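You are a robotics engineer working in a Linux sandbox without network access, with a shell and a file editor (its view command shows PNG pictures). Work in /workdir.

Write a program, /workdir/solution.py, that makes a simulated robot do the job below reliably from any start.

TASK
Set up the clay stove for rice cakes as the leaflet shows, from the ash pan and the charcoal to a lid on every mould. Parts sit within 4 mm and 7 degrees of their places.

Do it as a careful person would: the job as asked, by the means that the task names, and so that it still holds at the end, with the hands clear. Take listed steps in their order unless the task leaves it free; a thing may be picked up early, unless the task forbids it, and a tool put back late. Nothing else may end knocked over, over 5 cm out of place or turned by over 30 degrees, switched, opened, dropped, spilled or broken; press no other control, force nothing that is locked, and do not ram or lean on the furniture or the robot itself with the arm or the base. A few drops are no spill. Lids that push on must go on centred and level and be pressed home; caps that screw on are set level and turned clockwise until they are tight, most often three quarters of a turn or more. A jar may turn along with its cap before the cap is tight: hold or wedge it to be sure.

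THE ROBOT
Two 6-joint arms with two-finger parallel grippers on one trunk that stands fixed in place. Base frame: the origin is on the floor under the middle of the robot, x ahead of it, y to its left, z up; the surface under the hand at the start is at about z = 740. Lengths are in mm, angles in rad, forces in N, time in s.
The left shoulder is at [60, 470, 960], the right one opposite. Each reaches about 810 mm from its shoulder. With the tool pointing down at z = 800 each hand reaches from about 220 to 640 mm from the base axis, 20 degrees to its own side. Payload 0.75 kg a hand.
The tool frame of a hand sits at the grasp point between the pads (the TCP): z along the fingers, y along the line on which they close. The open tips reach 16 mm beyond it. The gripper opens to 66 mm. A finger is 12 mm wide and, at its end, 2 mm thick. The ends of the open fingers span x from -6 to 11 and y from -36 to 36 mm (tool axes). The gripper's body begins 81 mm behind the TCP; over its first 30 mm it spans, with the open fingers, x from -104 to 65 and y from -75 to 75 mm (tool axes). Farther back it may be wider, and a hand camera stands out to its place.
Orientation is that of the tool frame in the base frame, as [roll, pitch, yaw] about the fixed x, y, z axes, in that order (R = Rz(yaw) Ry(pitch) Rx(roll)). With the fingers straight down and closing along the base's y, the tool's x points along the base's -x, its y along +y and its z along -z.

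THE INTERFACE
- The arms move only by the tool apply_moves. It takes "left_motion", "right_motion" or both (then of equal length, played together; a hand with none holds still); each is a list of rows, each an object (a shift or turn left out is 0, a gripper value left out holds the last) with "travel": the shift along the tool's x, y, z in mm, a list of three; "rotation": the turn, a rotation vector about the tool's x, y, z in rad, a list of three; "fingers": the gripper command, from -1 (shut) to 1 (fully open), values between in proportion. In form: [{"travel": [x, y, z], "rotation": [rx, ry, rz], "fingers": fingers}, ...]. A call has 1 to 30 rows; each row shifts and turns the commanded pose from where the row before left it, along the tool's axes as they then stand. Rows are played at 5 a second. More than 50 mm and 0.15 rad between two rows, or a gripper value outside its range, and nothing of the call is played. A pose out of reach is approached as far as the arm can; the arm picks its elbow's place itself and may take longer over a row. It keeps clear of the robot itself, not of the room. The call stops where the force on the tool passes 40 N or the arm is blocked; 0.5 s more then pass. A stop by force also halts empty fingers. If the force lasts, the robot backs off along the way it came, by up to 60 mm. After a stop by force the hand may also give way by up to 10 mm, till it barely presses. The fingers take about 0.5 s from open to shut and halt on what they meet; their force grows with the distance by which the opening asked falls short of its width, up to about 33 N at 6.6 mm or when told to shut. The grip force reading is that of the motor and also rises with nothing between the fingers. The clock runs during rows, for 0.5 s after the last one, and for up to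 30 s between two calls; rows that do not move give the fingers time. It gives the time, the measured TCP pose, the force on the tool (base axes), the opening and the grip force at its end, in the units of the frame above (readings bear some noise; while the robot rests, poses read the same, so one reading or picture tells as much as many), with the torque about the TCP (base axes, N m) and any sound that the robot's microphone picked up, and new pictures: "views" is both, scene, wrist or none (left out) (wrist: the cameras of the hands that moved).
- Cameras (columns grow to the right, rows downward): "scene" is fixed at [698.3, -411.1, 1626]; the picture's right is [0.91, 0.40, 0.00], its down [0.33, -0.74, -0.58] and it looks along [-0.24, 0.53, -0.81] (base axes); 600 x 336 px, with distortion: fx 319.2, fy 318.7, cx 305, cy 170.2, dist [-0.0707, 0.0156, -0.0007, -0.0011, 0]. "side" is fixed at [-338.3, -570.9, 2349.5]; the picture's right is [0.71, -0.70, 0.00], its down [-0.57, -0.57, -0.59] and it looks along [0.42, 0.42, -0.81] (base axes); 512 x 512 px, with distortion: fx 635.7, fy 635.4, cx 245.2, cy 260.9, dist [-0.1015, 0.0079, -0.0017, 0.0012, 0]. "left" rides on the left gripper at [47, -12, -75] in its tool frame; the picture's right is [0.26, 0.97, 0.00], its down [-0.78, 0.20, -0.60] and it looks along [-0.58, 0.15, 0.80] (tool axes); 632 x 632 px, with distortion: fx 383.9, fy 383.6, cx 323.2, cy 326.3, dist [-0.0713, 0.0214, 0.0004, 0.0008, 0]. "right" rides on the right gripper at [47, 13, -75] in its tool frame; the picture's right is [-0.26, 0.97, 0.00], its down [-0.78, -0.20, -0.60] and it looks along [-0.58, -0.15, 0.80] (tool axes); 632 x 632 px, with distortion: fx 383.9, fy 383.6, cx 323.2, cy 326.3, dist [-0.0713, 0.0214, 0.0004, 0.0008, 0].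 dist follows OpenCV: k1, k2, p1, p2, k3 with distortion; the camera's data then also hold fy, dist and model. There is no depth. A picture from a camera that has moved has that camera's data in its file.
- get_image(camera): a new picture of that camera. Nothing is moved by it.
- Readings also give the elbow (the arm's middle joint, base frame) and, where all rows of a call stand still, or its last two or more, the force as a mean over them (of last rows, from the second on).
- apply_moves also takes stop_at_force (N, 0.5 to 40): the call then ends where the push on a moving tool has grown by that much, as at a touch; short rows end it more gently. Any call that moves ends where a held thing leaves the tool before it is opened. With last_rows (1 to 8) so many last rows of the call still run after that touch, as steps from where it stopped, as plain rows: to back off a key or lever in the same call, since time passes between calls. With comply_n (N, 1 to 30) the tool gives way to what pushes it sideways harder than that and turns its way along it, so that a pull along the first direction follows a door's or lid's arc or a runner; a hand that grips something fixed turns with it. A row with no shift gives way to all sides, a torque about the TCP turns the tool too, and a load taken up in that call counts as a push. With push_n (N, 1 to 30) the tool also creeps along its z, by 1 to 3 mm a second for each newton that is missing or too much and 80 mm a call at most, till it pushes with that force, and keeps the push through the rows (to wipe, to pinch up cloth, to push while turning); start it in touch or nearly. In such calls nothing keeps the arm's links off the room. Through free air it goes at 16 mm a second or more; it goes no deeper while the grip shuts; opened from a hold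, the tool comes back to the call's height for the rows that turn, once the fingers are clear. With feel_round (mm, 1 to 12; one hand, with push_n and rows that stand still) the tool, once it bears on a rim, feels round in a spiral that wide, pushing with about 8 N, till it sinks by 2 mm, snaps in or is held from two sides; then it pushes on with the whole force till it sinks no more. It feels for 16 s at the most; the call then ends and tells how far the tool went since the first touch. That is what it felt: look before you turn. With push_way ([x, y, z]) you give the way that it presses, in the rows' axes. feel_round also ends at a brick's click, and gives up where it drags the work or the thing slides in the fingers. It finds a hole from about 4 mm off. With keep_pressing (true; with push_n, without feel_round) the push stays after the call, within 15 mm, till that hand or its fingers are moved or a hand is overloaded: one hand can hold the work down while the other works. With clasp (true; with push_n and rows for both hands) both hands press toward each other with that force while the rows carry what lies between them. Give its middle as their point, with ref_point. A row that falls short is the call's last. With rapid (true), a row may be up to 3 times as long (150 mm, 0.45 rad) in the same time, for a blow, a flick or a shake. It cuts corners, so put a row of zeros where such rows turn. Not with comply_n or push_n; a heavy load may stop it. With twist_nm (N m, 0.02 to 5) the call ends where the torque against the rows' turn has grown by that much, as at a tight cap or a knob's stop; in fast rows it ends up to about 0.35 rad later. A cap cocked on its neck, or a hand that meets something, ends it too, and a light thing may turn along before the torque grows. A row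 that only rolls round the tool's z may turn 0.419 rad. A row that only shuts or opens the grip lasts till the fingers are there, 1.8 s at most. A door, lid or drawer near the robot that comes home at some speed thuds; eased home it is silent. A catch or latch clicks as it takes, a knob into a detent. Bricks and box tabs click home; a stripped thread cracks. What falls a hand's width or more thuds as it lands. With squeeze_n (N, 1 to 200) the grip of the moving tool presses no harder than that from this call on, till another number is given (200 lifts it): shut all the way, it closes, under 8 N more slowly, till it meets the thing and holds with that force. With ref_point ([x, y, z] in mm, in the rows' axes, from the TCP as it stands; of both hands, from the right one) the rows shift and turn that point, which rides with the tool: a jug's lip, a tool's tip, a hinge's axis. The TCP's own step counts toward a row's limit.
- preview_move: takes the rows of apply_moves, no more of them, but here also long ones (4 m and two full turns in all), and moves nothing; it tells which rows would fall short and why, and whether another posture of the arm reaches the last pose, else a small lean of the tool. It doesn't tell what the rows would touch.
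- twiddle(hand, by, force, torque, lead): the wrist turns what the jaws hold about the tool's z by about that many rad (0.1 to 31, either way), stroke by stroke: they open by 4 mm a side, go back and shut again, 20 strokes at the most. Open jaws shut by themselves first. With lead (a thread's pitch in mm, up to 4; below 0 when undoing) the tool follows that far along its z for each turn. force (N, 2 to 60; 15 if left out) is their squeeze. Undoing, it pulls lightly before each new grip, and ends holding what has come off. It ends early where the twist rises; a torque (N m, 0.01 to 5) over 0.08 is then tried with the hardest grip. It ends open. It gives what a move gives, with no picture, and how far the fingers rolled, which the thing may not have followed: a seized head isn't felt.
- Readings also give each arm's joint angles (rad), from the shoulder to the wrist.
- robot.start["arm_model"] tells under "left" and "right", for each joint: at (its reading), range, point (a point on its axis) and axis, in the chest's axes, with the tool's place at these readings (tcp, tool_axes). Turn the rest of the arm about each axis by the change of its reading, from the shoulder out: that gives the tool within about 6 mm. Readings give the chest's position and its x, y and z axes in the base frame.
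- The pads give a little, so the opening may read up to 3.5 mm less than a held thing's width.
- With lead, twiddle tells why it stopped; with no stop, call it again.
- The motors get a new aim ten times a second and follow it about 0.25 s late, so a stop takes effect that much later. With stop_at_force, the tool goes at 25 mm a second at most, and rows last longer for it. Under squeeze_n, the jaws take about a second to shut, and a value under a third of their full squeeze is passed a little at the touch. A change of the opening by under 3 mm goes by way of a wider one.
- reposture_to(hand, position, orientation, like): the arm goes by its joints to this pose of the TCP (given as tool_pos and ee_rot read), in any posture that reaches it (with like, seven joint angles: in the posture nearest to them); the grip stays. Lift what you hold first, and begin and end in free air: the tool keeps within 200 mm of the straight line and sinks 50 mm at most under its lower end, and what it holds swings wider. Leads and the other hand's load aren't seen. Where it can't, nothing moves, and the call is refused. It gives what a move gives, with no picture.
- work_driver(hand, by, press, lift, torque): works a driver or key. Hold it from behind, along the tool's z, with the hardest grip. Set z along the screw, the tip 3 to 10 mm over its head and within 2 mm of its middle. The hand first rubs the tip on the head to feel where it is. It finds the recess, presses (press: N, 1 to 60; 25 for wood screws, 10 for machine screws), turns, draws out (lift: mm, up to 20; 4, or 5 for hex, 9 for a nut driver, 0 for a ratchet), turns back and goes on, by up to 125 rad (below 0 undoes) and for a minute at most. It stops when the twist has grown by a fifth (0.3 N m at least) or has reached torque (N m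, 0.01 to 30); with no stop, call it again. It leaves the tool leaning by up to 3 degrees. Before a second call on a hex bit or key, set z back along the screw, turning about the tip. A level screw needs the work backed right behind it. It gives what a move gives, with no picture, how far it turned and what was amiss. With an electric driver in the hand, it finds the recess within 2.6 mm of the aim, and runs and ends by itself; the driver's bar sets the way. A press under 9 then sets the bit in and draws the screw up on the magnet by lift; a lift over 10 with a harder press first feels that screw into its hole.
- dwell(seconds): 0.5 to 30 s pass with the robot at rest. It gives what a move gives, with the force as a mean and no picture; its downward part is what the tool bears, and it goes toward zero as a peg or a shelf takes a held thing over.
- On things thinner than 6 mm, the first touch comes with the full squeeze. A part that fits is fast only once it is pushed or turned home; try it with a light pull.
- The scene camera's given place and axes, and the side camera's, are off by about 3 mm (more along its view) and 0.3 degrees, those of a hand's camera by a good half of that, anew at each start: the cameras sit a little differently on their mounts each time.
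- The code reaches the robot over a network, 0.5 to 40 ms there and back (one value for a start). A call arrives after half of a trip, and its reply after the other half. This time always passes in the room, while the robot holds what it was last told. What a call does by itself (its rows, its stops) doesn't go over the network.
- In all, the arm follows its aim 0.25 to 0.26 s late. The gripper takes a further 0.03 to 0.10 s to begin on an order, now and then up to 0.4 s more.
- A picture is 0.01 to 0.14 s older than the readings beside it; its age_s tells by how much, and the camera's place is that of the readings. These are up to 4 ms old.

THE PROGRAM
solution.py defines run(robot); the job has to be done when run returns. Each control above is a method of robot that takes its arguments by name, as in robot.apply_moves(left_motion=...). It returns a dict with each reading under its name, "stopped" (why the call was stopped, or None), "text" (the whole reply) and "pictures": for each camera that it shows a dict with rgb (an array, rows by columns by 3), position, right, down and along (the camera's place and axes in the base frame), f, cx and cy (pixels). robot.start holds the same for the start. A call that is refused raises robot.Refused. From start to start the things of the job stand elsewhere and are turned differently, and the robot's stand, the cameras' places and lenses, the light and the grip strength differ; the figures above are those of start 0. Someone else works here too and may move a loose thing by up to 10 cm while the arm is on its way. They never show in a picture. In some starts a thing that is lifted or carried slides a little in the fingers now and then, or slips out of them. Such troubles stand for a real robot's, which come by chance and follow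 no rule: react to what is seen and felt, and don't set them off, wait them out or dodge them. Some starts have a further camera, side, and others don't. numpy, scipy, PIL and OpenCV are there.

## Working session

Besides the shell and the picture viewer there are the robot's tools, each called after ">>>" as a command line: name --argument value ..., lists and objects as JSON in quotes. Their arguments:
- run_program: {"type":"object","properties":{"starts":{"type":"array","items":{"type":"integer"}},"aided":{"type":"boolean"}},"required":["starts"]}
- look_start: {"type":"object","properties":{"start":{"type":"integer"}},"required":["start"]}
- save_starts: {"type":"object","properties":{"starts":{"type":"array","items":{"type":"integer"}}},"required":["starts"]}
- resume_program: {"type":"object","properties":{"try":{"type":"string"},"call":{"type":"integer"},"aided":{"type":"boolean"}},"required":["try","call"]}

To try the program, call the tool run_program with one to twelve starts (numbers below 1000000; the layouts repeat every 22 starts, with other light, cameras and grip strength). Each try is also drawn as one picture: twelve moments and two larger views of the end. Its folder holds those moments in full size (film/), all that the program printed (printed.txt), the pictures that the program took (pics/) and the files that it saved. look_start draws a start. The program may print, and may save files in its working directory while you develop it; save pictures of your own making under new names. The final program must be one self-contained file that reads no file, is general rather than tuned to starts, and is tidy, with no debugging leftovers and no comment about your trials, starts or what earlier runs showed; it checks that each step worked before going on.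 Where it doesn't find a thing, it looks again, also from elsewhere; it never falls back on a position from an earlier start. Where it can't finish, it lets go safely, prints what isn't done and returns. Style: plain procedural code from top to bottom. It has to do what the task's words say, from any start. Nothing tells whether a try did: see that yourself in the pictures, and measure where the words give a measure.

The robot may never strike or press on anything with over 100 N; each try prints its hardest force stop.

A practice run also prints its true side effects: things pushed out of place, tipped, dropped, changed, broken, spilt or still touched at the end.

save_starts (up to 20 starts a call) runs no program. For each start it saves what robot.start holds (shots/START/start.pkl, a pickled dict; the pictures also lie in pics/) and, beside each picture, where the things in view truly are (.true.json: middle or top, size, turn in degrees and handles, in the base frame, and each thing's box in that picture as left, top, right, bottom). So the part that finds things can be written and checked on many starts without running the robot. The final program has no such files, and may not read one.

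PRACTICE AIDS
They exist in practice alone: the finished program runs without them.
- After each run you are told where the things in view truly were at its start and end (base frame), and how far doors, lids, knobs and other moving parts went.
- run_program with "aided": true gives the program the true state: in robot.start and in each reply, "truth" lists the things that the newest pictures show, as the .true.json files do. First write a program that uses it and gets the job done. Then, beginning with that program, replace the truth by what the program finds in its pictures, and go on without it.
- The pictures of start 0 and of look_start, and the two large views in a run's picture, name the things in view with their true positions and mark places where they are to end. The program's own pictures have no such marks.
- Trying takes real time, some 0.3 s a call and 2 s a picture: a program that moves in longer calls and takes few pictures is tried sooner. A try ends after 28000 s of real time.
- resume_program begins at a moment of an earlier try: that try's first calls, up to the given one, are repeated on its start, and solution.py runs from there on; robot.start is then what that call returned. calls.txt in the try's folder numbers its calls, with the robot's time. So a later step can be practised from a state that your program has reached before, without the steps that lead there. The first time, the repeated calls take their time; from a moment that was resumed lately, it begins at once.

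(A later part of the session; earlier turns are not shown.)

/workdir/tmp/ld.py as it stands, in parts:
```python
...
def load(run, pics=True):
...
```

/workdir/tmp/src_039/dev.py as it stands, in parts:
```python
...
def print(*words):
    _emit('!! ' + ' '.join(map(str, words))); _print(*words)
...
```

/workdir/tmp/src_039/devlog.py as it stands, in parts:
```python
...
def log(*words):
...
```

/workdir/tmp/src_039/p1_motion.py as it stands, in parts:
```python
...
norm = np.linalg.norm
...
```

```bash
cd /workdir; python tmp/chk.py 039; tail -45 runs/039_start185/dev.txt | cut -c1-170; cat src/p3_plan.py
```

```text
039_start183 L7 680 s pan 2.3/0 basket 1.0/0 plate 1.4/0 mould 1.4/0 lid 2.2/0 dyaw 0 | in 0 | takes 24 | [] 0
039_start184 L8 735 s pan 1.3/0 basket 1.0/0 plate 1.0/0 mould 1.9/0 lid 2.4/0 dyaw 1 | in 0 | takes 28 | ['362 !! the lid has moved', '366 !! the lid is not where it was seen'] 2
039_start185 L9 750 s pan 2.0/0 basket 1.0/0 plate 1.0/0 mould 1.9/0 lid 278.9/0 dyaw 0 | in 0 | takes 24 | ['344 !! the lid is not where it was seen', '378 !! no arm can bring the lid to its place', '381 !! no arm can bring the lid to its place', '385 !! no arm can bring the lid to its place'] 18
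039_start186 L10 705 s pan 1.0/0 basket 0.0/0 plate 1.0/0 mould 2.2/0 lid 1.5/0 dyaw 1 | in 0 | takes 29 | ['350 !! the lid slipped out of the fingers'] 1
039_start187 L11 907 s pan 0.8/0 basket 0.0/0 plate 0.0/0 mould 1.4/0 lid 1.9/0 dyaw 0 | in 0 | takes 32 | ['321 !! the lid slipped out of the fingers', '411 !! the lid is not where it was seen', '420 !! the lid has swung in the fingers'] 3
039_start188 L12 777 s pan 1.7/0 basket 0.0/0 plate 1.0/0 mould 2.8/0 lid 1.9/0 dyaw -1 | in 0 | takes 30 | ['170 !! the fingers missed the mould', '174 !! the mould is not where it was seen'] 2
039_start189 L13 669 s pan 2.0/0 basket 1.0/0 plate 0.0/0 mould 1.4/0 lid 2.0/0 dyaw -1 | in 0 | takes 26 | ['59 !! the basket is not where it was seen'] 1
039_start190 L14 662 s pan 1.8/0 basket 1.4/0 plate 1.0/0 mould 1.6/0 lid 1.5/0 dyaw -1 | in 0 | takes 23 | [] 0
039_start191 L15 675 s pan 0.0/0 basket 1.0/0 plate 1.0/0 mould 3.3/0 lid 2.3/0 dyaw 1 | in 0 | takes 25 | [] 0
039_start192 L16 833 s pan 2.5/0 basket 0.0/0 plate 1.0/0 mould 1.4/0 lid 2.2/0 dyaw 0 | in 0 | takes 29 | [] 0
310   sink 1.3
313   hold L t16 [ 0.3 -0.1  2.  -0.2 -0.6 -0. ] S0.85 op 16.5 []
314   hold L t16 [ 0.2 -0.   1.6  0.3 -3.6 -0. ] S0.84 op 16.5 [st100 mo91 mo98 li100]
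315   hold L t13 [ 0.3 -0.   1.7  0.4 -4.  -0. ] S0.85 op 16.5 [st100 mo94 li100]
321   down [-0.5 -0.6  0.6] tips 23.1
324   sits lid [ 0.4 -1.3  0. ] astray 1.5 lean 0.3 turn 0.0 L t12 [st98 mo81 mo91 mo91 li100 li100] S1.00
325 take L t32 [] lid [ 275 -189  740] S0.88 clock 535
327   sink 1.6
329   hold L t32 [-0.6  0.  -0.9 -0.  -0.4  0.1] S0.90 op 16.6 []
330   hold L t31 [-0.7 -0.  -1.4  0.5 -4.   0.2] S0.88 op 16.6 [st95 mo100 mo100 li73]
331   hold L t29 [-0.8 -0.  -1.4  0.4 -3.8  0.2] S0.95 op 16.6 [st79 mo100 mo92 li78]
335   down [1.8 0.1 3.1] tips 25.1
339   down [-0.7  0.6 -0.4] tips 25.1
342   sits lid [ 0.1 -0.6 -0.2] astray 0.8 lean 0.3 turn 0.0 L t28 [st100 mo94 mo100 li87 li91] S0.92
344 take R t49 [] lid [663 -49 740] UNSEEN clock 567
344 !! the lid is not where it was seen
348 take R t0 [] lid [ 425 -246  740] S1.00 clock 574
352   sink 0.0
356   hold R t0 [-1.6 -0.1 -0.5 -0.1  0.4 -0.1] S1.00 op 16.1 []
357   hold R t0 [-1.6 -0.  -0.5 -0.1  0.3 -0.1] S1.00 op 16.1 [pa81]
363 take L t0 [] lid [316   3 740] S1.00 clock 601
365   sink 1.4
368   hold L t0 [-0.4  0.   1.8 -0.   0.1  0.2] S1.00 op 16.4 []
369   hold L t0 [-0.4  0.   1.3  0.4 -1.1  0.2] S1.00 op 16.4 [st95 mo100 li100 li77]
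370   hold L t1 [-0.4  0.   1.6  0.1 -0.3  0.2] S1.00 op 16.4 [st100 mo100 li100]
375   down [ 0.4 -0.4  2.3] tips 24.3
378   sits lid [-0.3 -0.   0.3] astray 0.7 lean 0.8 turn 0.0 L t1 [st100 mo100 li100 li100 li100 li100] S1.00
378 !! no arm can bring the lid to its place
381 !! no arm can bring the lid to its place
385 !! no arm can bring the lid to its place
389 !! no arm can bring the lid to its place
394 !! no arm can bring the lid to its place
398 !! no arm can bring the lid to its place
402 !! no arm can bring the lid to its place
406 !! no arm can bring the lid to its place
410 !! no arm can bring the lid to its place
415 !! no arm can bring the lid to its place
419 !! no arm can bring the lid to its place
423 !! no arm can bring the lid to its place
427 !! no arm can bring the lid to its place
431 !! no arm can bring the lid to its place
435 !! no arm can bring the lid to its place
440 take L t52 [] lid [669  27 740] S0.90 clock 735
442 !! the left arm was stopped: out of reach
448 !! Not done: 1 lid


# ---------------------------------------------------------------- planning

OPEN = 66.0
TABLE_BACK = 680.0
EASY_TORQUE = 10.0  # N m that a shoulder raises with strength to spare
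TILTS = np.array([0, 8, 16, 22, 28, 32, 36, 40, 43, 46, 49, 52, 55]) * DEG
SIGHT = np.array([-0.27, 0.0, 0.963])

# For each kind: how far the fingers open round it, from how far off it is looked at, the turns
# at which it fits its seat, and its holds. A hold is the point between the pads and the hand's
# heading, both in the part's axes, and the part's width there. Holds after the first one of a pan,
# mould or lid only serve to fetch it from an awkward place.
HANDLING = {
    'pan': Record(opening=36.0, distance=130, turns=[0],
                  holds=[((0, -57, 12.5), np.pi / 2, 12.2)] + [((side * 33.5, 10, 14), turn * np.pi / 2, 2.5)
                                                              for side in (-1, 1) for turn in (-1, 1)]),
    'basket': Record(opening=50.0, distance=100, turns=None, holds=[((0, 0, 47), 0, 18.0)]),
    'plate': Record(opening=35.0, distance=150, turns=[0, np.pi],
                    holds=[(hole / 2 + 6.5 * UP, bearing(hole) + side * np.pi / 2, 20.5) for hole in HOLES[1:] for side in (-1, 1)]),
    'mould': Record(opening=OPEN, distance=70, turns=None, holds=[((0, 0, 20), 0, 56.0), ((-3, 0, 20), 0, 56.0)]),
    'lid': Record(opening=44.0, distance=70, turns=None, holds=[((0, 0, 26), 0, 17.8), ((-3, 0, 30), 0, 17.8)]),
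    'overturned mould': Record(opening=OPEN, distance=70, turns=None, holds=[((0, 0, 9), 0, 56.0)]),
    'overturned lid': Record(opening=OPEN, distance=70, turns=[0],
                             holds=[((-1.5, 0, 20), turn * np.pi, 58.0) for turn in (0, 1)]
                             + [((3, 0, 12), side * np.pi / 2, 45.5) for side in (-1, 1)]),
}


def finger_points(opening):
    return np.vstack([np.r_[finger_corners(opening, side)[:9], [(-10, side * (opening / 2 + 28), -42)]] for side in (-1, 1)])


# The gripper's rail, its camera, the housing opposite the camera, and the wrist.
HAND_BODY = np.vstack([block((-26, 26), (-75, -50, -25, 0, 25, 50, 75), (-81, -100)),
                       block((43, 62), (-22, 0, 22), (-73, -90)), block((-65, -90, -104), (-25, 0, 25), (-85, -140)),
                       block((-32, 32), (-32, 32), (-130, -165, -200))])
OPEN_HAND = np.vstack([HAND_BODY, finger_points(OPEN), block((-22, 22), (-62, 62), (-50,))])


def is_round(kind):
    return HANDLING[kind].turns is None


def rings_besides(job, *left_out):
    return solids_of([thing for thing in job.things if all(thing is not other for other in left_out)])


def rings_round(job, thing, on_stove):
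    """What the fingers must keep clear of at a part. On the stove they may come close to the plate."""
    return rings_besides(job, thing, *parts(job, 'plate') * bool(on_stove))


def supposing(job, changed, *instead):
    """The job as it would be with a part left out, and others in its stead."""
    return Record(arms=job.arms, things=[thing for thing in job.things if thing is not changed] + list(instead))


def imagined(kind, pose):
    return Record(kind=kind, pose=pose, base=None)


def gaps(points, rings):
    """How far each point is from the parts."""
    radial = norm(points[:, None, :2] - rings[:, :2], axis=2)
    across = np.maximum(radial - rings[:, 3], rings[:, 2] - radial)
    upright = np.maximum(points[:, 2:] - rings[:, 5], rings[:, 4] - points[:, 2:])
    return np.maximum(across, upright).min(1, initial=500)


def stand_gap(points):
    """How far the points are from the robot's deck and the feet of its arms."""
    x, y, z = points[:, 0], np.abs(points[:, 1]), points[:, 2]
    return min(np.max([x - 180, y - 630, z - 845], 0).min(), np.maximum(np.hypot(x - 60, y - 470) - 115, z - 960).min())


def room(arm, pose, q, opening, rings):
    """The least room that fingers, hand and forearm have to spare at this pose and these joints."""
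    _, elbow, wrist, as_read = links(q)
    body = np.vstack([carried(pose, HAND_BODY), np.linspace(wrist, elbow, 8)[:6] + arm.shoulder - 38 * UP])
    hand = np.vstack([carried(pose, OPEN_HAND), carried(as_read, OPEN_HAND) + arm.shoulder])
    return min(gaps(carried(pose, finger_points(opening)), rings).min() - 1, gaps(body, rings).min() - 4,
               body[:, 2].min() - TABLE - 4, leaflet_gap(arm, body), stand_gap(hand))


def backed_off(pose, distance):
    return shifted(pose, distance * (0.25 * UP - 0.75 * pose[:3, 2]))


def failures(arm, pose, within):
    """How often the arm has had trouble near this pose."""
    return sum(norm(pose[:3, 3] - bad[:3, 3]) < within and np.trace(pose[:3, :3].T @ bad[:3, :3]) > 2.85 for bad in arm.failed_at)


def effort(arm, poses, opening, rings, mass=0.0):
    """How awkward these poses are for the arm with a load of that mass. Infinite where one cannot be taken."""
    total = 0
    for pose in poses:
        if norm(pose[:3, 3] - pose[:3, 2] * HAND - arm.shoulder) > WRIST_REACH + 25:
            return np.inf
        q = joints_for(arm, pose, 1)
        spare = joint_room(q)
        gap = room(arm, pose, q, opening, rings) + arm.daring if spare > 0 else -1
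        if gap < 0:
            return np.inf
        overhang = max(carried(pose, HAND_BODY)[:, 0].max() - TABLE_BACK, 0)
        strain = torques(arm, q)[0][1] + 9.81 * mass * norm(pose[:2, 3] - arm.shoulder[:2]) / 1000
        total = max(total, 6 * abs(q[5]) + 6 * abs(q[3]) + 150 * max(0.25 - spare, 0) + 3 * max(11 - gap, 0)
                    + 0.4 * overhang + 15 * failures(arm, pose, 150) + 40 * max(strain - EASY_TORQUE, 0))
    return total


def easiest(options):
    """The (effort, ...) option of least effort, or None."""
    return min((option for option in options if option[0] < np.inf), key=lambda option: option[0], default=None)


def pinch(point, heading, tilt):
    return frame(point, hand_axes(heading, tilt)) @ frame(-PAD)


def pick_pose(thing, hold, heading):
    """The tool's pose for a hold. A round part is taken at any heading. The hand leans along with a part that leans much."""
    pose = place(thing)
    if not is_round(thing.kind):
        return (pose if lean_of(pose) > 3 * DEG else upright(pose)) @ hold
    point, axes = carried(hold, PAD) * UP, (pose if lean_of(pose) > 20 * DEG else upright(pose))[:3, :3]
    return frame(carried(pose, point), axes @ rot_z(heading - bearing(pose[:3, 0]))) @ frame(-point) @ hold


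def headings_for(arm, point, hold, zero):
    """Headings to try at a round part. A hand that is much tilted has to point away from its shoulder."""
    if hold[2, 2] < -np.cos(30 * DEG):
        return ROUND + zero
    return bearing(point - arm.shoulder) + np.arange(-56, 57, 7) * DEG


def best_pick(job, arm, thing, hold):
    """The easiest heading at which the arm can take a part by this hold, but for those that have failed twice."""
    rings = rings_round(job, thing, thing.base)
    headings = headings_for(arm, spot(thing), hold, bearing(place(thing.base or thing)[:3, 0])) if is_round(thing.kind) else [0]
    poses = [(pick_pose(thing, hold, heading), heading) for heading in headings]
    return easiest((effort(arm, [pose, backed_off(pose, 50)], HANDLING[thing.kind].opening, rings, MASS[thing.kind]), heading)
                   for pose, heading in poses if failures(arm, pose, 45) < 2 + arm.daring / 4)


def best_drop(job, arm, kind, hold, target, leaving=None):
    """The easiest turn at which the arm can set a part down at the target."""
    how = HANDLING[kind]
    rings = rings_round(job, leaving, target[2, 3] > TABLE + 100)
    zero = bearing(target[:3, 0])
    turns = headings_for(arm, target[:3, 3], hold, zero) - zero if is_round(kind) else how.turns
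    poses = [(target @ frame(0, rot_z(turn)) @ hold, turn) for turn in turns]
    return easiest((effort(arm, [pose, shifted(pose, 35 * UP)], how.opening, rings, MASS[kind]), turn) for pose, turn in poses)


def ways_to_take(job, thing, tilts, fetching):
    """The ways in which an arm can take the part, by growing tilt, each with its effort."""
    holds = HANDLING[thing.kind].holds
    proper = len(holds) if thing.kind == 'plate' else 1
    for tilt in tilts:
        for arm in job.arms:
            for i, (point, heading, width) in enumerate(holds if fetching else holds[:proper]):
                hold = pinch(point, heading, tilt)
                pick = best_pick(job, arm, thing, hold)
                if pick:
                    yield tilt / DEG + pick[0] + 12 * (i >= proper), Record(arm=arm, thing=thing, hold=hold, width=width, heading=pick[1], tilt=tilt)


def plan_move(job, ways, target, drop=best_drop):
    """The easiest of these ways to take a part that also lets it be set down at the target, or None."""
    options = []
    for cost, plan in ways:
        if options and plan.tilt / DEG + 15 > easiest(options)[0]:
            break
        end = drop(job, plan.arm, plan.thing.kind, plan.hold, target, plan.thing)
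        if end:
            options.append((cost + end[0], Record(**vars(plan), turn=end[1], target=target)))
    return easiest(options)


def fetches(job, thing):
    """The easiest ways to take a part only to set it down elsewhere on the table."""
    return sorted(sorted(ways_to_take(job, thing, TILTS, True), key=lambda way: way[0])[:10], key=lambda way: way[1].tilt)


def free_spots(job, kind, remoteness, leaving=None, suits=lambda pose: True):
    """Poses with room for a part on the stretch of table that the parts first stood on, nearest first."""
    rings, body, poses = rings_besides(job, leaving), np.vstack(HULLS[kind]), []
    grid = block(np.arange(job.stove_home[0] + 145 - max(RADIUS[kind], 80), 205 + RADIUS[kind], -20), np.arange(-600, 950, 20), [TABLE])
    for point in sorted(grid[gaps(grid + 5 * UP, rings) > RADIUS[kind] + (25 if is_round(kind) else -10)], key=remoteness):
        if cv2.pointPolygonTest(job.field, tuple(point[:2]), True) > 45 - RADIUS[kind] and all(norm(point - pose[:3, 3]) > 50 for pose in poses):
            turned = [frame(point, rot_z(turn)) for turn in ([0] if is_round(kind) else ROUND[:12 if kind == 'plate' else 24:3])]
            poses += [pose for pose in turned if gaps(carried(pose, body), rings).min() > 7 and suits(pose)]
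    return poses


def plan_clearing(job, thing, out_of_the_way):
    """A plan that moves a part to a near spot that is out of the way, or None."""
    spots = free_spots(job, thing.kind, lambda point: norm(point - spot(thing)), thing, out_of_the_way)
    ways = fetches(job, thing)
    return easiest(filter(None, (plan_move(job, ways, pose) for pose in spots[:8])))


def aloft(arm, pose, height):
    """The pose raised to a height and drawn in from the back of the table."""
    out = pose[:3, 3] - arm.shoulder
    reach = 570 + HAND * max(pose[:2, 2] @ out[:2] / norm(out[:2]) - 0.3, 0)
    lifted = shifted(pose, max(height - pose[2, 3], 0) * UP - max(norm(out[:2]) - reach, 0) * way(bearing(out)))
    return within_reach(arm, lifted)


def route(job, arm, goal):
    """The lowest way to the goal that keeps the hand and what it holds clear of everything.

    A held part goes just over the small parts as far as it can, so that it has less far to fall.
    """
    start, rings, low = tool(arm), rings_besides(job), []
    load = carried(arm.grasp, np.vstack(HULLS[arm.held.kind])) if arm.held else PAD[None]

    def spare(pose):
        q, points = joints_for(arm, pose, 1), carried(pose, load)
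        return min(room(arm, pose, q, OPEN, rings), gaps(points, rings).min(), stand_gap(points),
                   leaflet_gap(arm, points), 22 + 400 * joint_room(q))

    height = TABLE + 48 + start[2, 3] - carried(start, load)[:, 2].min()
    if arm.held and start[2, 3] < height < goal[2, 3]:
        first, last = aloft(arm, start, height), aloft(arm, shifted(goal, (height - goal[2, 3]) * UP), height)
        rise = line(start, first, 35)
        clear = list(takewhile(lambda pose: spare(pose) > 10 and spare(shifted(pose, 60 * UP)) > 22, rise + swing(arm, first, last, 12)))
        if len(clear) > len(rise) + 4:
            low, start = rise + swing(arm, first, clear[-1]), clear[-1]
    wanted, ways = min(22, spare(start) - 2, spare(goal) - 2), []
    for height in TABLE + (np.arange(70, 271, 12.5) if arm.held else np.array([70, 100, 140, 180, 220, 270])):
        first, last = aloft(arm, start, height), aloft(arm, goal, height)
        across = swing(arm, first, last)
        poses = line(start, first, 35) + across + line(last, goal, 30)
        least = min(min(map(spare, poses)) - wanted, min(map(spare, across[1:-2]), default=22) - 22)
        ways.append((-least, poses))
        if least >= 0:
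            break
    return low + easiest(ways)[1]


def view_pose(arm, target, distance, heading, tilt):
    """The tool's pose at which the camera has the target at that distance, clear of the fingers."""
    axes = hand_axes(heading, tilt)
    side = 1 if arm.name == 'right' else -1
    offset = np.array([47, 12.5 * side, -76]) + distance * (SIGHT - [0, 0.07 * side, 0])
    return within_reach(arm, frame(np.array(target) - axes @ offset, axes))


def best_view(job, arm, target, distance, headings=ROUND, tilts=(-15, 0, 15, 30)):
    """The easiest pose from which the arm sees the target and stays well clear of the parts, or None."""
    rings, options = rings_besides(job) + [0, 0, -25, 25, 0, 25], []
    for heading in headings:
        for tilt in tilts:
            pose = view_pose(arm, target, distance, heading, tilt * DEG)
            askew = np.cross(carried(inv(pose @ arm.mount), target), inv(arm.mount)[:3, :3] @ SIGHT)
            options.append((effort(arm, [pose], OPEN, rings) + 0.3 * abs(tilt) + 0.4 * norm(askew), pose))
    return easiest(options)
```

```bash
cd /workdir/tmp; cat rs.py; cat rp.py | head -80; python - <<'EOF'
import pickle
L=pickle.load(open('/workdir/runs/039_start185/log.pkl','rb'))
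for i in range(438,449):
    n,kw,r=L[i]; print(i,n,len(kw.get('left_motion',[])),r['stopped'],r['left_tool_pos'],r['left_joint angles'],r['text'][:300].replace('\n',' | '))
print(L[0][2]['arm_model']['left'])
EOF
```

```text
# replays from a saved state: rs.py RUN statecall calls... [-n] [-v]
from rp import *
import sys
run=sys.argv[1]; s0=int(sys.argv[2]); want=[int(a) for a in sys.argv[3:] if a.isdigit()]
P=program(None if '-n' in sys.argv else run); L=load(run); S=pickle.load(open(f'/workdir/runs/{run}/states.pkl','rb'))
s=max(k for k in S if k<=s0); job=unpickle(S[s]); R=Replay(L,10**6); R.i=s; job.robot=R; P.note(job,L[s][2]); ims=[]
look=P.look
def hooked(job,arm,*a,**k):
    v=look(job,arm,*a,**k)
    if '-v' in sys.argv or R.i in want: print(R.i,arm.name,[(t.kind,P.spot(t).round().tolist(),round(P.lean_of(P.place(t))/P.DEG),t.misses,t.seen==v.time and round(float(t.found.support),2)) for t in job.things if not t.seated and t.kind!='stove' and (t.misses or t.seen==v.time)])
    if R.i in want:
        im=draw(P,job,v); cv2.putText(im,str(R.i),(20,60),0,2,(255,255,0),4); ims.append(im)
    if R.i>=max(want): raise Done()
    return v
P.look=hooked; P._emit=lambda *w:None
try:
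    for seat in job.seats:
        if not seat.part: P.fill(job,seat)
except Done: pass
if ims: montage(ims,cols=1 if len(ims)==1 else 2 if len(ims)<=4 else 3,size=1000 if len(ims)==1 else 700 if len(ims)<=4 else 480)
# replays a run's log through its own solution.py (or the current sources with -n), drawing overlays for the given calls
import sys; sys.path.insert(0,'/workdir/tmp')
from ld import *
import traceback, types
np.set_printoptions(precision=2,suppress=True,linewidth=190)
class Done(BaseException): pass
def program(run=None):
    src=open(f'/workdir/runs/{run}/solution.py').read().split('# ---- development only')[0] if run else ''.join(open(f).read() for f in sorted(glob.glob('/workdir/src/p[0-9]*.py'))+['/workdir/src/devlog.py'])
    path='/workdir/tmp/prog_r%s.py'%os.environ.get('K',''); open(path,'w').write(src); P=types.ModuleType('P'); exec(compile(src,path,'exec'),P.__dict__); return P
def draw(P,job,view,zoom=2,gamma=.7):
    im=np.clip(view.rgb,0,255); im=(255*(im/255)**gamma); im[view.free==0]=im[view.free==0]*.85+[0,0,25]; im=cv2.resize(im.astype(np.uint8),None,fx=zoom,fy=zoom,interpolation=cv2.INTER_CUBIC)
    def pts(px,cols):
        for p,c in zip(np.clip(px,-1000,2000),cols): cv2.circle(im,(int((p[0]*zoom+(zoom-1)/2)*16),int((p[1]*zoom+(zoom-1)/2)*16)),26,c,-1,cv2.LINE_AA,4)
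    a=view.arm
    for t in job.things+([a.held] if a.held else []):
        if (t.seen is view or t.seen==getattr(view,"time",-1)): pts(P.project(view,P.carried(t.found.pose,t.found.edges[:,:3])),[(0,255,0) if o else (255,0,255) for o in t.found.on_edge])
        elif t is a.held: e=P.EDGES[t.kind]; pts(P.project(view,P.carried(P.inv(a.mount)@a.grasp,e[:,:3])),[(255,255,0)]*len(e))
        else:
            e,_=P.visible_edges(job,view,t,P.place(t))
            if len(e): pts(P.project(view,P.carried(P.inv(P.camera(a))@P.place(t),e[:,:3])),[(0,200,255)]*len(e))
    return im[::-1,::-1].copy()
class Replay:
    class Refused(Exception): pass
    def __init__(s,log,last): s.log=log; s.start=log[0][2]; s.i=0; s.last=last
    def __getattr__(s,name):
        def call(**kw):
            s.i+=1
            if s.i>=len(s.log) or s.i>s.last: raise Done()
            if s.log[s.i][0]!=name: print('call',s.i,'differs',name,s.log[s.i][0]); raise Done()
            return s.log[s.i][2]
        return call
def unpickle(b):
    import io
    class U(pickle.Unpickler):
        def persistent_load(s,p): return None
    return U(io.BytesIO(b)).load()
def replay(run,hook=None,last=10**6,new=False,quiet=False,P=None):
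    P=P or program(None if new else run); R=Replay(load(run),10**6); R.pic=0; look=P.look
    def hooked(job,arm,*a,**k):
        v=look(job,arm,*a,**k); R.job=job
        R.pic=R.i
        if hook: hook(P,R.pic,job,v)
        if R.pic>=last: raise Done()
        return v
    P.look=hooked
    P._emit=(lambda *w:None) if quiet else (lambda *w:print(R.i,*w))
    try:
        if R.start['clock']>1:
            job=unpickle(pickle.load(open(f'/workdir/runs/{run}/states.pkl','rb'))[0]); job.robot=R; P.note(job,R.start); P.set_up(job)
        else: P.run(R)
    except Done: pass
    except Exception: print(''.join(traceback.format_exc().splitlines(True)[-4:]))
    return P,R
if __name__=='__main__':
    want=[int(a) for a in sys.argv[2:] if a.isdigit()]; ims=[]; crop=[a for a in sys.argv if a.startswith('crop=')]
    def hook(P,i,job,v):
        if i in want:
            im=draw(P,job,v)
            if crop: x,y,z=[2*int(a) for a in crop[0][5:].split(',')]; im=cv2.resize(im[y:y+z,x:x+z],(1264,1264),interpolation=cv2.INTER_CUBIC)
            cv2.putText(im,str(i),(20,60),0,2,(255,255,0),4); ims.append(im)
            print(i,'tilt',round(np.arccos(-P.tool(v.arm)[2,2])/P.DEG,1),np.round(P.tool(v.arm)[:3,3]),[(t.kind,round(float(t.found.support),2)) for t in job.things+([v.arm.held] if v.arm.held else []) if t.seen is v or t.seen==getattr(v,"time",-1)])
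    replay(sys.argv[1],hook,max(want,default=10**6),'-n' in sys.argv,'-v' not in sys.argv)
    if ims: montage(ims,cols=1 if len(ims)==1 else 2 if len(ims)<=4 else 3,size=1100 if len(ims)==1 else 750 if len(ims)<=4 else 520)
438 apply_moves 0 None [529.3, 56.2, 952.3] [0.819, 0.703, 0.0, 0.96, -0.351, 1.045, 0.665] clock: 727.5 | left_tool_pos: [529.3, 56.2, 952.3] | left_ee_rot: [3.106, 0.545, 2.869] | left_force: [14.0, -13.9, -0.1] | left_mean force: [14.29, -14.26, 0.47] | left_wrist_torque: [-0.2, -0.07, -0.1] | left_opening: 66.3 | left_grip_force: 0.0 | left_joint angles: [0.819, 0.703, 0.0, 0.96, -0.351, 1.045, 0.665]
439 apply_moves 13 None [514.8, 24.9, 915.7] [0.934, 1.091, 0.0, 0.353, -0.531, 1.494, 1.194] clock: 730.7 | left_tool_pos: [514.8, 24.9, 915.7] | left_ee_rot: [3.137, 0.569, -2.868] | left_force: [-10.3, 12.5, -0.6] | left_wrist_torque: [-0.1, -0.18, -0.09] | left_opening: 66.3 | left_grip_force: 0.0 | left_joint angles: [0.934, 1.091, 0.0, 0.353, -0.531, 1.494, 1.194] | left_elbow: [236.2, 232.1, 1046.4] | 
440 apply_moves 18 None [615.8, 54.1, 830.8] [0.646, 0.909, 0.0, 1.161, -0.073, 0.166, 0.058] clock: 735.8 | left_tool_pos: [615.8, 54.1, 830.8] | left_ee_rot: [3.112, 0.908, 2.473] | left_force: [-14.0, 10.6, 3.6] | left_wrist_torque: [-0.11, -0.25, -0.02] | left_opening: 66.3 | left_grip_force: 0.0 | left_joint angles: [0.646, 0.909, 0.0, 1.161, -0.073, 0.166, 0.058] | left_elbow: [278.4, 305.3, 1096.2] | r
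441 apply_moves 3 None [652.3, 34.7, 794.9] [0.637, 1.155, 0.0, 0.784, -0.035, 0.3, 0.016] clock: 737.0 | left_tool_pos: [652.3, 34.7, 794.9] | left_ee_rot: [3.112, 0.902, 2.48] | left_force: [-18.1, 13.1, 2.8] | left_wrist_torque: [-0.07, -0.25, 0.0] | left_opening: 44.0 | left_grip_force: 0.1 | left_joint angles: [0.637, 1.155, 0.0, 0.784, -0.035, 0.3, 0.016] | left_elbow: [299.3, 294.4, 1028.3] | right_
442 apply_moves 3 None [659.5, 31.2, 786.1] [0.634, 1.223, 0.0, 0.672, -0.017, 0.349, -0.002] clock: 738.0 | left_tool_pos: [659.5, 31.2, 786.1] | left_ee_rot: [3.114, 0.897, 2.48] | left_force: [-21.1, 14.1, 5.0] | left_wrist_torque: [-0.1, -0.25, -0.04] | left_opening: 44.0 | left_grip_force: 0.1 | left_joint angles: [0.634, 1.223, 0.0, 0.672, -0.017, 0.349, -0.002] | left_elbow: [304.2, 291.2, 1005.2] | le
443 apply_moves 1 None [659.6, 31.4, 785.6] [0.634, 1.223, 0.0, 0.675, -0.019, 0.342, -0.002] clock: 739.7 | left_tool_pos: [659.6, 31.4, 785.6] | left_ee_rot: [3.112, 0.901, 2.479] | left_force: [12.3, -9.8, -2.4] | left_mean force: [9.25, -7.2, -0.98] | left_wrist_torque: [0.2, 0.19, -0.04] | left_opening: 52.1 | left_grip_force: 0.1 | left_joint angles: [0.634, 1.223, 0.0, 0.675, -0.019, 0.342, -0.002] | l
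444 apply_moves 5 None [641.7, 45.9, 831.6] [0.632, 1.004, 0.0, 0.976, -0.033, 0.236, 0.01] clock: 741.4 | left_tool_pos: [641.7, 45.9, 831.6] | left_ee_rot: [3.107, 0.927, 2.475] | left_force: [18.4, -13.6, -4.4] | left_wrist_torque: [0.13, 0.23, 0.0] | left_opening: 52.1 | left_grip_force: 0.1 | left_joint angles: [0.632, 1.004, 0.0, 0.976, -0.033, 0.236, 0.01] | left_elbow: [290.7, 302.6, 1067.2] | right
445 apply_moves 0 None [641.3, 46.1, 832.0] [0.632, 1.002, 0.0, 0.979, -0.033, 0.236, 0.01] clock: 742.2 | left_tool_pos: [641.3, 46.1, 832.0] | left_ee_rot: [3.107, 0.927, 2.475] | left_force: [15.3, -10.4, -5.0] | left_mean force: [17.6, -12.29, -5.12] | left_wrist_torque: [0.14, 0.18, 0.0] | left_opening: 52.1 | left_grip_force: 0.0 | left_joint angles: [0.632, 1.002, 0.0, 0.979, -0.033, 0.236, 0.01] | l
446 reposture_to 0 None [643.2, 48.3, 832.2] [0.627, 1.002, 0.0, 0.979, -0.005, 0.236, -0.021] clock: 742.9 | left_tool_pos: [643.2, 48.3, 832.2] | left_ee_rot: [3.107, 0.927, 2.473] | left_force: [-1.8, 1.5, -1.6] | left_wrist_torque: [-0.13, -0.15, -0.02] | left_opening: 52.1 | left_grip_force: 0.0 | left_joint angles: [0.627, 1.002, 0.0, 0.979, -0.005, 0.236, -0.021] | left_elbow: [290.1, 302.7, 1070.9] | r
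447 apply_moves 26 None [330.7, 621.6, 1042.8] [-0.483, -0.155, 0.0, 1.803, -0.044, 1.499, -0.12] clock: 748.8 | left_tool_pos: [330.7, 621.6, 1042.8] | left_ee_rot: [3.1, -0.011, -2.78] | left_force: [9.8, 4.9, 2.8] | left_wrist_torque: [0.13, -0.24, -0.02] | left_opening: 52.1 | left_grip_force: 0.2 | left_joint angles: [-0.483, -0.155, 0.0, 1.803, -0.044, 1.499, -0.12] | left_elbow: [71.5, 477.8, 1265.3] | rig
448 apply_moves 0 None [330.4, 621.5, 1042.6] [-0.483, -0.157, 0.0, 1.805, -0.044, 1.501, -0.12] clock: 750.1 | left_tool_pos: [330.4, 621.5, 1042.6] | left_ee_rot: [3.1, -0.011, -2.78] | left_force: [8.5, 4.0, 2.3] | left_wrist_torque: [0.08, -0.23, 0.01] | left_opening: 52.1 | left_grip_force: 0.1 | left_joint angles: [-0.483, -0.157, 0.0, 1.805, -0.044, 1.501, -0.12] | left_elbow: [71.5, 477.8, 1265.3] | righ
{'at': [0.64979, -0.11886, 0.0, 1.5495, 0.0014, 1.72247, 0.64909], 'range': [[-3.05433, 3.05433], [-1.81514, 1.22173], [0.0, 0.0], [0.03491, 3.10669], [-3.05433, 3.05433], [-1.8326, 2.19911], [-3.05433, 3.05433]], 'point': [[60.0, 470.0, -48.0], [60.0, 470.0, 0.0], [60.0, 470.0, 0.0], [78.8, 455.7, 304.9], [236.4, 335.9, 332.9], [315.3, 276.0, 346.8], [314.2, 276.6, 242.1]], 'axis': [[0.0, 0.0, -1.0], [0.6051, 0.7962, 0.0], [0.0, 0.0, 0.0], [0.6051, 0.7962, 0.0], [-0.7884, 0.5991, -0.1396], [0.6052, 0.796, -0.0015], [0.0101, -0.0058, 0.9999]], 'slides': [False, False, False, False, False, False, False], 'tcp': [313.3, 277.2, 147.1], 'tool_axes': [[-1.0, 0.0001, 0.0093], [0.0001, 1.0, 0.0058], [-0.0093, 0.0058, -0.9999]]}
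```

```bash
cd /workdir/tmp; cat mv.py | head -40; ls ../runs | sed 's/_start.*//' | uniq -c | tail -30 | tr '\n' ' '
```

```text
# things that changed place on the table between replies without being held, by the truth
import sys,pickle,glob,numpy as np
for d in sorted(sum((glob.glob(f'/workdir/runs/{a}*') for a in sys.argv[1:]),[])):
    L=pickle.load(open(d+'/log.pkl','rb')); prev=None; out=[]
    for i,(n,kw,r) in enumerate(L):
        T=r.get('truth')
        if not T: continue
        tools=[np.array(r[a+'_tool_pos']) for a in('left','right')]
        if prev is None: prev={}; 
        for t in T:
            k=(t['name'],tuple(t['centre'][:2])); c=np.array(t['centre'])
            near=[v for (nm,_),v in prev.items() if nm==t['name'] and np.linalg.norm(v[0][:2]-c[:2])<4]
            if i>12 and not near and t['foot_top_z'][0]<742 and min(np.linalg.norm(c-p) for p in tools)>(160 if 'stove' in t['name'] else 90): out.append((i,t['name'],t['centre'][:2],t['tilt']))
            prev[k]=(c,i)
    print(d.split('/')[-1],out[:8])
      2 010       1 011       1 012       1 013       1 014       3 015       8 016       8 017      10 018       8 019       5 020       6 021      10 022      12 023      10 024      10 025       1 026       1 027       1 028      10 029      10 030      10 031       3 032       4 033       4 034       4 035       4 036      10 037       6 038      10 039 
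```

```bash
cd /workdir/tmp; cat > mv2.py <<'EOF'
# displacements by "someone else": a thing appears on the table while both tools are far away; pairs it with the vanished one
import sys,pickle,glob,numpy as np
SH=np.array([[60,470],[60,-470]])
reach=lambda p:int(np.linalg.norm(SH-np.array(p)[:2],axis=1).min())
for d in sorted(sum((glob.glob(f'/workdir/runs/{a}*') for a in sys.argv[1:]),[])):
    try: L=pickle.load(open(d+'/log.pkl','rb'))
    except Exception: continue
    txt=open(d+'/dev.txt').read() if glob.glob(d+'/dev.txt') else ''
    last=None; out=[]
    for i,(n,kw,r) in enumerate(L):
        T=r.get('truth')
        if not T: continue
        tools=[np.array(r[a+'_tool_pos']) for a in('left','right')]
        cur={t.get('id',None):t for t in T}
        if last is None: print(T[0].keys()) if d.endswith('183') else None; last=[]
        for t in T:
            c=np.array(t['centre']); same=[v for v in last if v[0]==t['name'] and np.linalg.norm(v[1][:2]-c[:2])<4]
            if same: same[0][2]=i; continue
            if i>25 and t['foot_top_z'][0]<742 and t['tilt']<3 and min(np.linalg.norm(c-p) for p in tools)>(160 if 'stove' in t['name'] else 60):
                old=[v for v in last if v[0]==t['name'] and 20<np.linalg.norm(v[1][:2]-c[:2])<110 and v[1][2]<c[2]+3 and not any(np.linalg.norm(v[1][:2]-u['centre'][:2])<4 for u in T) and i-v[2]<400 and v[3]<25]
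                if old and 'not where' in txt+'x' or old and 'has moved' in txt:
                    o=max(old,key=lambda v:v[2]); 
                    if any(l.split()[0].isdigit() and 0<=int(l.split()[0])-i+3<12 and ('not where' in l or 'has moved' in l) for l in txt.split('\n') if l): out.append((i,t['name'].split()[-1],o[1][:2].astype(int).tolist(),c[:2].astype(int).tolist(),'d%d'%np.linalg.norm(o[1][:2]-c[:2]),'r%d>%d'%(reach(o[1]),reach(c))))
            last.append([t['name'],c,i,i])
    if out: print(d.split('/')[-1],out[:3])
EOF
python mv2.py 01 02 03 | cut -c1-220
```

```text
016_start30 [(230, 'lid', [274, 225], [273, 247], 'd22', 'r325>308'), (231, 'lid', [274, 225], [271, 323], 'd98', 'r325>257')]
016_start34 [(360, 'mould', [602, -84], [636, -151], 'd75', 'r665>658')]
017_start32 [(54, 'pan', [277, 556], [298, 557], 'd21', 'r233>253'), (55, 'pan', [277, 556], [302, 557], 'd25', 'r233>257')]
017_start33 [(121, 'stove', [440, 202], [504, 147], 'd84', 'r464>549')]
017_start42 [(628, 'mould', [560, 20], [604, 59], 'd58', 'r672>681')]
018_start46 [(48, 'pan', [280, 388], [330, 437], 'd70', 'r234>272'), (49, 'pan', [280, 388], [350, 457], 'd98', 'r234>290')]
018_start50 [(36, 'pan', [260, 439], [319, 458], 'd61', 'r202>259'), (37, 'pan', [260, 439], [337, 464], 'd80', 'r202>277')]
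021_start59 [(394, 'stove', [487, 246], [450, 270], 'd44', 'r482>438'), (397, 'stove', [487, 246], [428, 286], 'd71', 'r482>411')]
022_start82 [(189, 'mould', [645, 150], [640, 89], 'd61', 'r666>693'), (190, 'mould', [645, 150], [638, 58], 'd92', 'r666>709')]
022_start83 [(115, 'plate', [496, 688], [473, 731], 'd48', 'r487>488'), (116, 'plate', [496, 688], [470, 736], 'd54', 'r487>488')]
022_start85 [(96, 'basket', [288, 648], [286, 628], 'd20', 'r289>275'), (97, 'basket', [288, 648], [282, 593], 'd55', 'r289>253')]
023_start90 [(90, 'plate', [516, 522], [505, 595], 'd73', 'r458>462')]
023_start91 [(53, 'lid', [342, 188], [373, 252], 'd71', 'r398>381')]
023_start92 [(166, 'mould', [480, -98], [539, -143], 'd74', 'r561>579')]
023_start94 [(227, 'mould', [265, -115], [259, -174], 'd59', 'r409>356')]
023_start95 [(77, 'basket', [280, 810], [280, 733], 'd77', 'r404>342'), (78, 'basket', [280, 810], [281, 712], 'd98', 'r404>327')]
023_start96 [(40, 'plate', [486, 700], [506, 730], 'd36', 'r484>516'), (41, 'plate', [486, 700], [520, 751], 'd61', 'r484>539')]
023_start99 [(53, 'pan', [270, 444], [272, 388], 'd56', 'r211>227'), (54, 'pan', [270, 444], [272, 382], 'd62', 'r211>229')]
024_start103 [(248, 'mould', [633, -175], [648, -257], 'd83', 'r644>625')]
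024_start106 [(157, 'mould', [484, -178], [452, -126], 'd61', 'r514>521'), (158, 'mould', [484, -178], [449, -121], 'd66', 'r514>522')]
024_start107 [(45, 'plate', [504, 542], [517, 589], 'd48', 'r449>472'), (46, 'plate', [504, 542], [521, 603], 'd63', 'r449>479')]
029_start123 [(266, 'lid', [257, 13], [292, 55], 'd54', 'r497>475'), (267, 'lid', [257, 13], [311, 79], 'd85', 'r497>464')]
029_start127 [(64, 'basket', [298, 726], [260, 683], 'd57', 'r349>292')]
029_start129 [(159, 'mould', [260, -139], [257, -181], 'd42', 'r386>349'), (160, 'mould', [260, -139], [257, -188], 'd49', 'r386>343')]
030_start133 [(137, 'basket', [269, 510], [278, 480], 'd31', 'r212>218'), (138, 'basket', [269, 510], [292, 437], 'd76', 'r212>234')]
030_start134 [(117, 'plate', [516, 522], [523, 550], 'd28', 'r458>469'), (118, 'plate', [516, 522], [530, 580], 'd59', 'r458>482')]
032_start143 [(51, 'plate', [498, 471], [501, 512], 'd41', 'r438>442'), (52, 'plate', [498, 471], [504, 545], 'd74', 'r438>450')]Traceback (most recent call last):
  File "/workdir/tmp/mv2.py", line 13, in <module>
    tools=[np.array(r[a+'_tool_pos']) for a in('left','right')]
                    ~^^^^^^^^^^^^^^^
KeyError: 'left_tool_pos'
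```

```bash
cd /workdir/tmp; python - <<'EOF'
import pickle
for s in (185,187):
    L=pickle.load(open(f'/workdir/runs/039_start{s}/log.pkl','rb'))
    for i,(n,kw,r) in enumerate(L):
        if r.get('stopped'):
            a='left' if 'left_motion' in kw else 'right'
            print(s,i,n,len(kw.get(a+'_motion',[])),r['stopped'],r[a+'_tool_pos'],r[a+'_joint angles'],r[a+'_force'])
            print('   ',r['text'][-420:].replace('\n',' | '))
EOF
grep -E '^(3[12][0-9]|4[012][0-9]) ' ../runs/039_start187/dev.txt | cut -c1-150 | grep -E -B2 -A2 '!!'
```

```text
185 37 apply_moves 4 stopped in row 3 (left hand): the force on the tool passed its limit at 40 N (the readings are from after the stop); the commanded pose is now the measured one [599.6, 367.2, 869.7] [0.197, 0.819, 0.0, 0.927, -0.026, 1.426, -1.014] [12.1, -1.2, 2.6]
    5, 1.492, -0.003] | right_elbow: [12.4, -466.5, 1261.4] | left joints allow a turn about the tool's z of: [1.92, -4.014] | chest position: [-0.0, -0.1, 959.9] | chest axes: [[1.0, 0.0, 0.0001], [0.0, 1.0, 0.0], [-0.0001, 0.0, 1.0]] | stops so far: 1, the hardest at 40 N | stopped in row 3 (left hand): the force on the tool passed its limit at 40 N (the readings are from after the stop); the commanded pose is now the measured one
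187 49 apply_moves 9 stopped in row 9 (left hand): the force on the tool passed its limit at 40 N (the readings are from after the stop); the commanded pose is now the measured one [484.9, 48.5, 870.6] [0.855, 0.93, 0.0, 0.731, -0.227, 1.374, 1.07] [-5.9, 7.8, -3.0]
    .047, 1.52, -0.103] | right_elbow: [3.1, -464.7, 1260.7] | left joints allow a turn about the tool's z of: [4.014, -1.92] | chest position: [0.1, -0.1, 960.1] | chest axes: [[1.0, 0.0, -0.0001], [0.0, 1.0, 0.0], [0.0001, 0.0, 1.0]] | stops so far: 1, the hardest at 40 N | stopped in row 9 (left hand): the force on the tool passed its limit at 40 N (the readings are from after the stop); the commanded pose is now the measured one
187 322 apply_moves 1 stopped in row 1 (left hand): the held thing left the tool; the commanded pose is now the measured one [297.8, -496.7, 1039.3] [-0.068, -0.382, 0.0, 2.026, -0.052, 1.515, -0.098] [0.8, 0.7, 1.8]
    orce: 0.1 | right_joint angles: [-0.068, -0.382, 0.0, 2.026, -0.052, 1.515, -0.098] | right_elbow: [6.2, -465.5, 1260.3] | right joints allow a turn about the tool's z of: [3.142, -2.967] | chest position: [0.0, -0.1, 960.1] | chest axes: [[1.0, 0.0, 0.0], [0.0, 1.0, 0.0], [0.0, 0.0, 1.0]] | stops so far: 1, the hardest at 40 N | stopped in row 1 (left hand): the held thing left the tool; the commanded pose is now the measured one
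317 take L t0 [] lid [246 -30 740] S1.00 clock 590
319   sink 0.6
321 !! the lid slipped out of the fingers
328 take L t1 [] lid [250 -38 740] S1.00 clock 609
402   down [-0.2  1.4  3.3] tips 25.0
--
409   sits lid [ 8.3  1.5 14.8] astray 9.0 lean 13.5 turn 0.0 R t31 [li89] S0.90
411 take L t1 [st91 mo89 mo91 li100 li91 li100 li100 li100] lid [427 123 882] UNSEEN clock 730
411 !! the lid is not where it was seen
413   sits lid [8.2 1.8 2.3] astray 9.0 lean 12.7 turn 0.0 L t1 [st91 mo89 mo91 li100 li91 li100 li100 li100] S1.00
414 take L t0 [st84 mo100 mo95 mo94 li100 li93 li100 li100] lid [427 123 869] S1.00 clock 734
--
419   hold L t0 [ 2.4  6.2  1.5 10.5 -3.5 -0.3] S0.91 op 17.3 [st78 mo97 mo91 li93 li100]
420   hold L t11 [ 2.2  6.2  1.9 11.2 -2.4 -0.4] S1.00 op 17.3 [st70 li100 li100]
420 !! the lid has swung in the fingers
423   hold L t11 [ 2.2  6.1  2.4 11.5 -1.3 -0.4] S1.00 op 17.3 []
428 take L t0 [] lid [295  21 740] S1.00 clock 757
```

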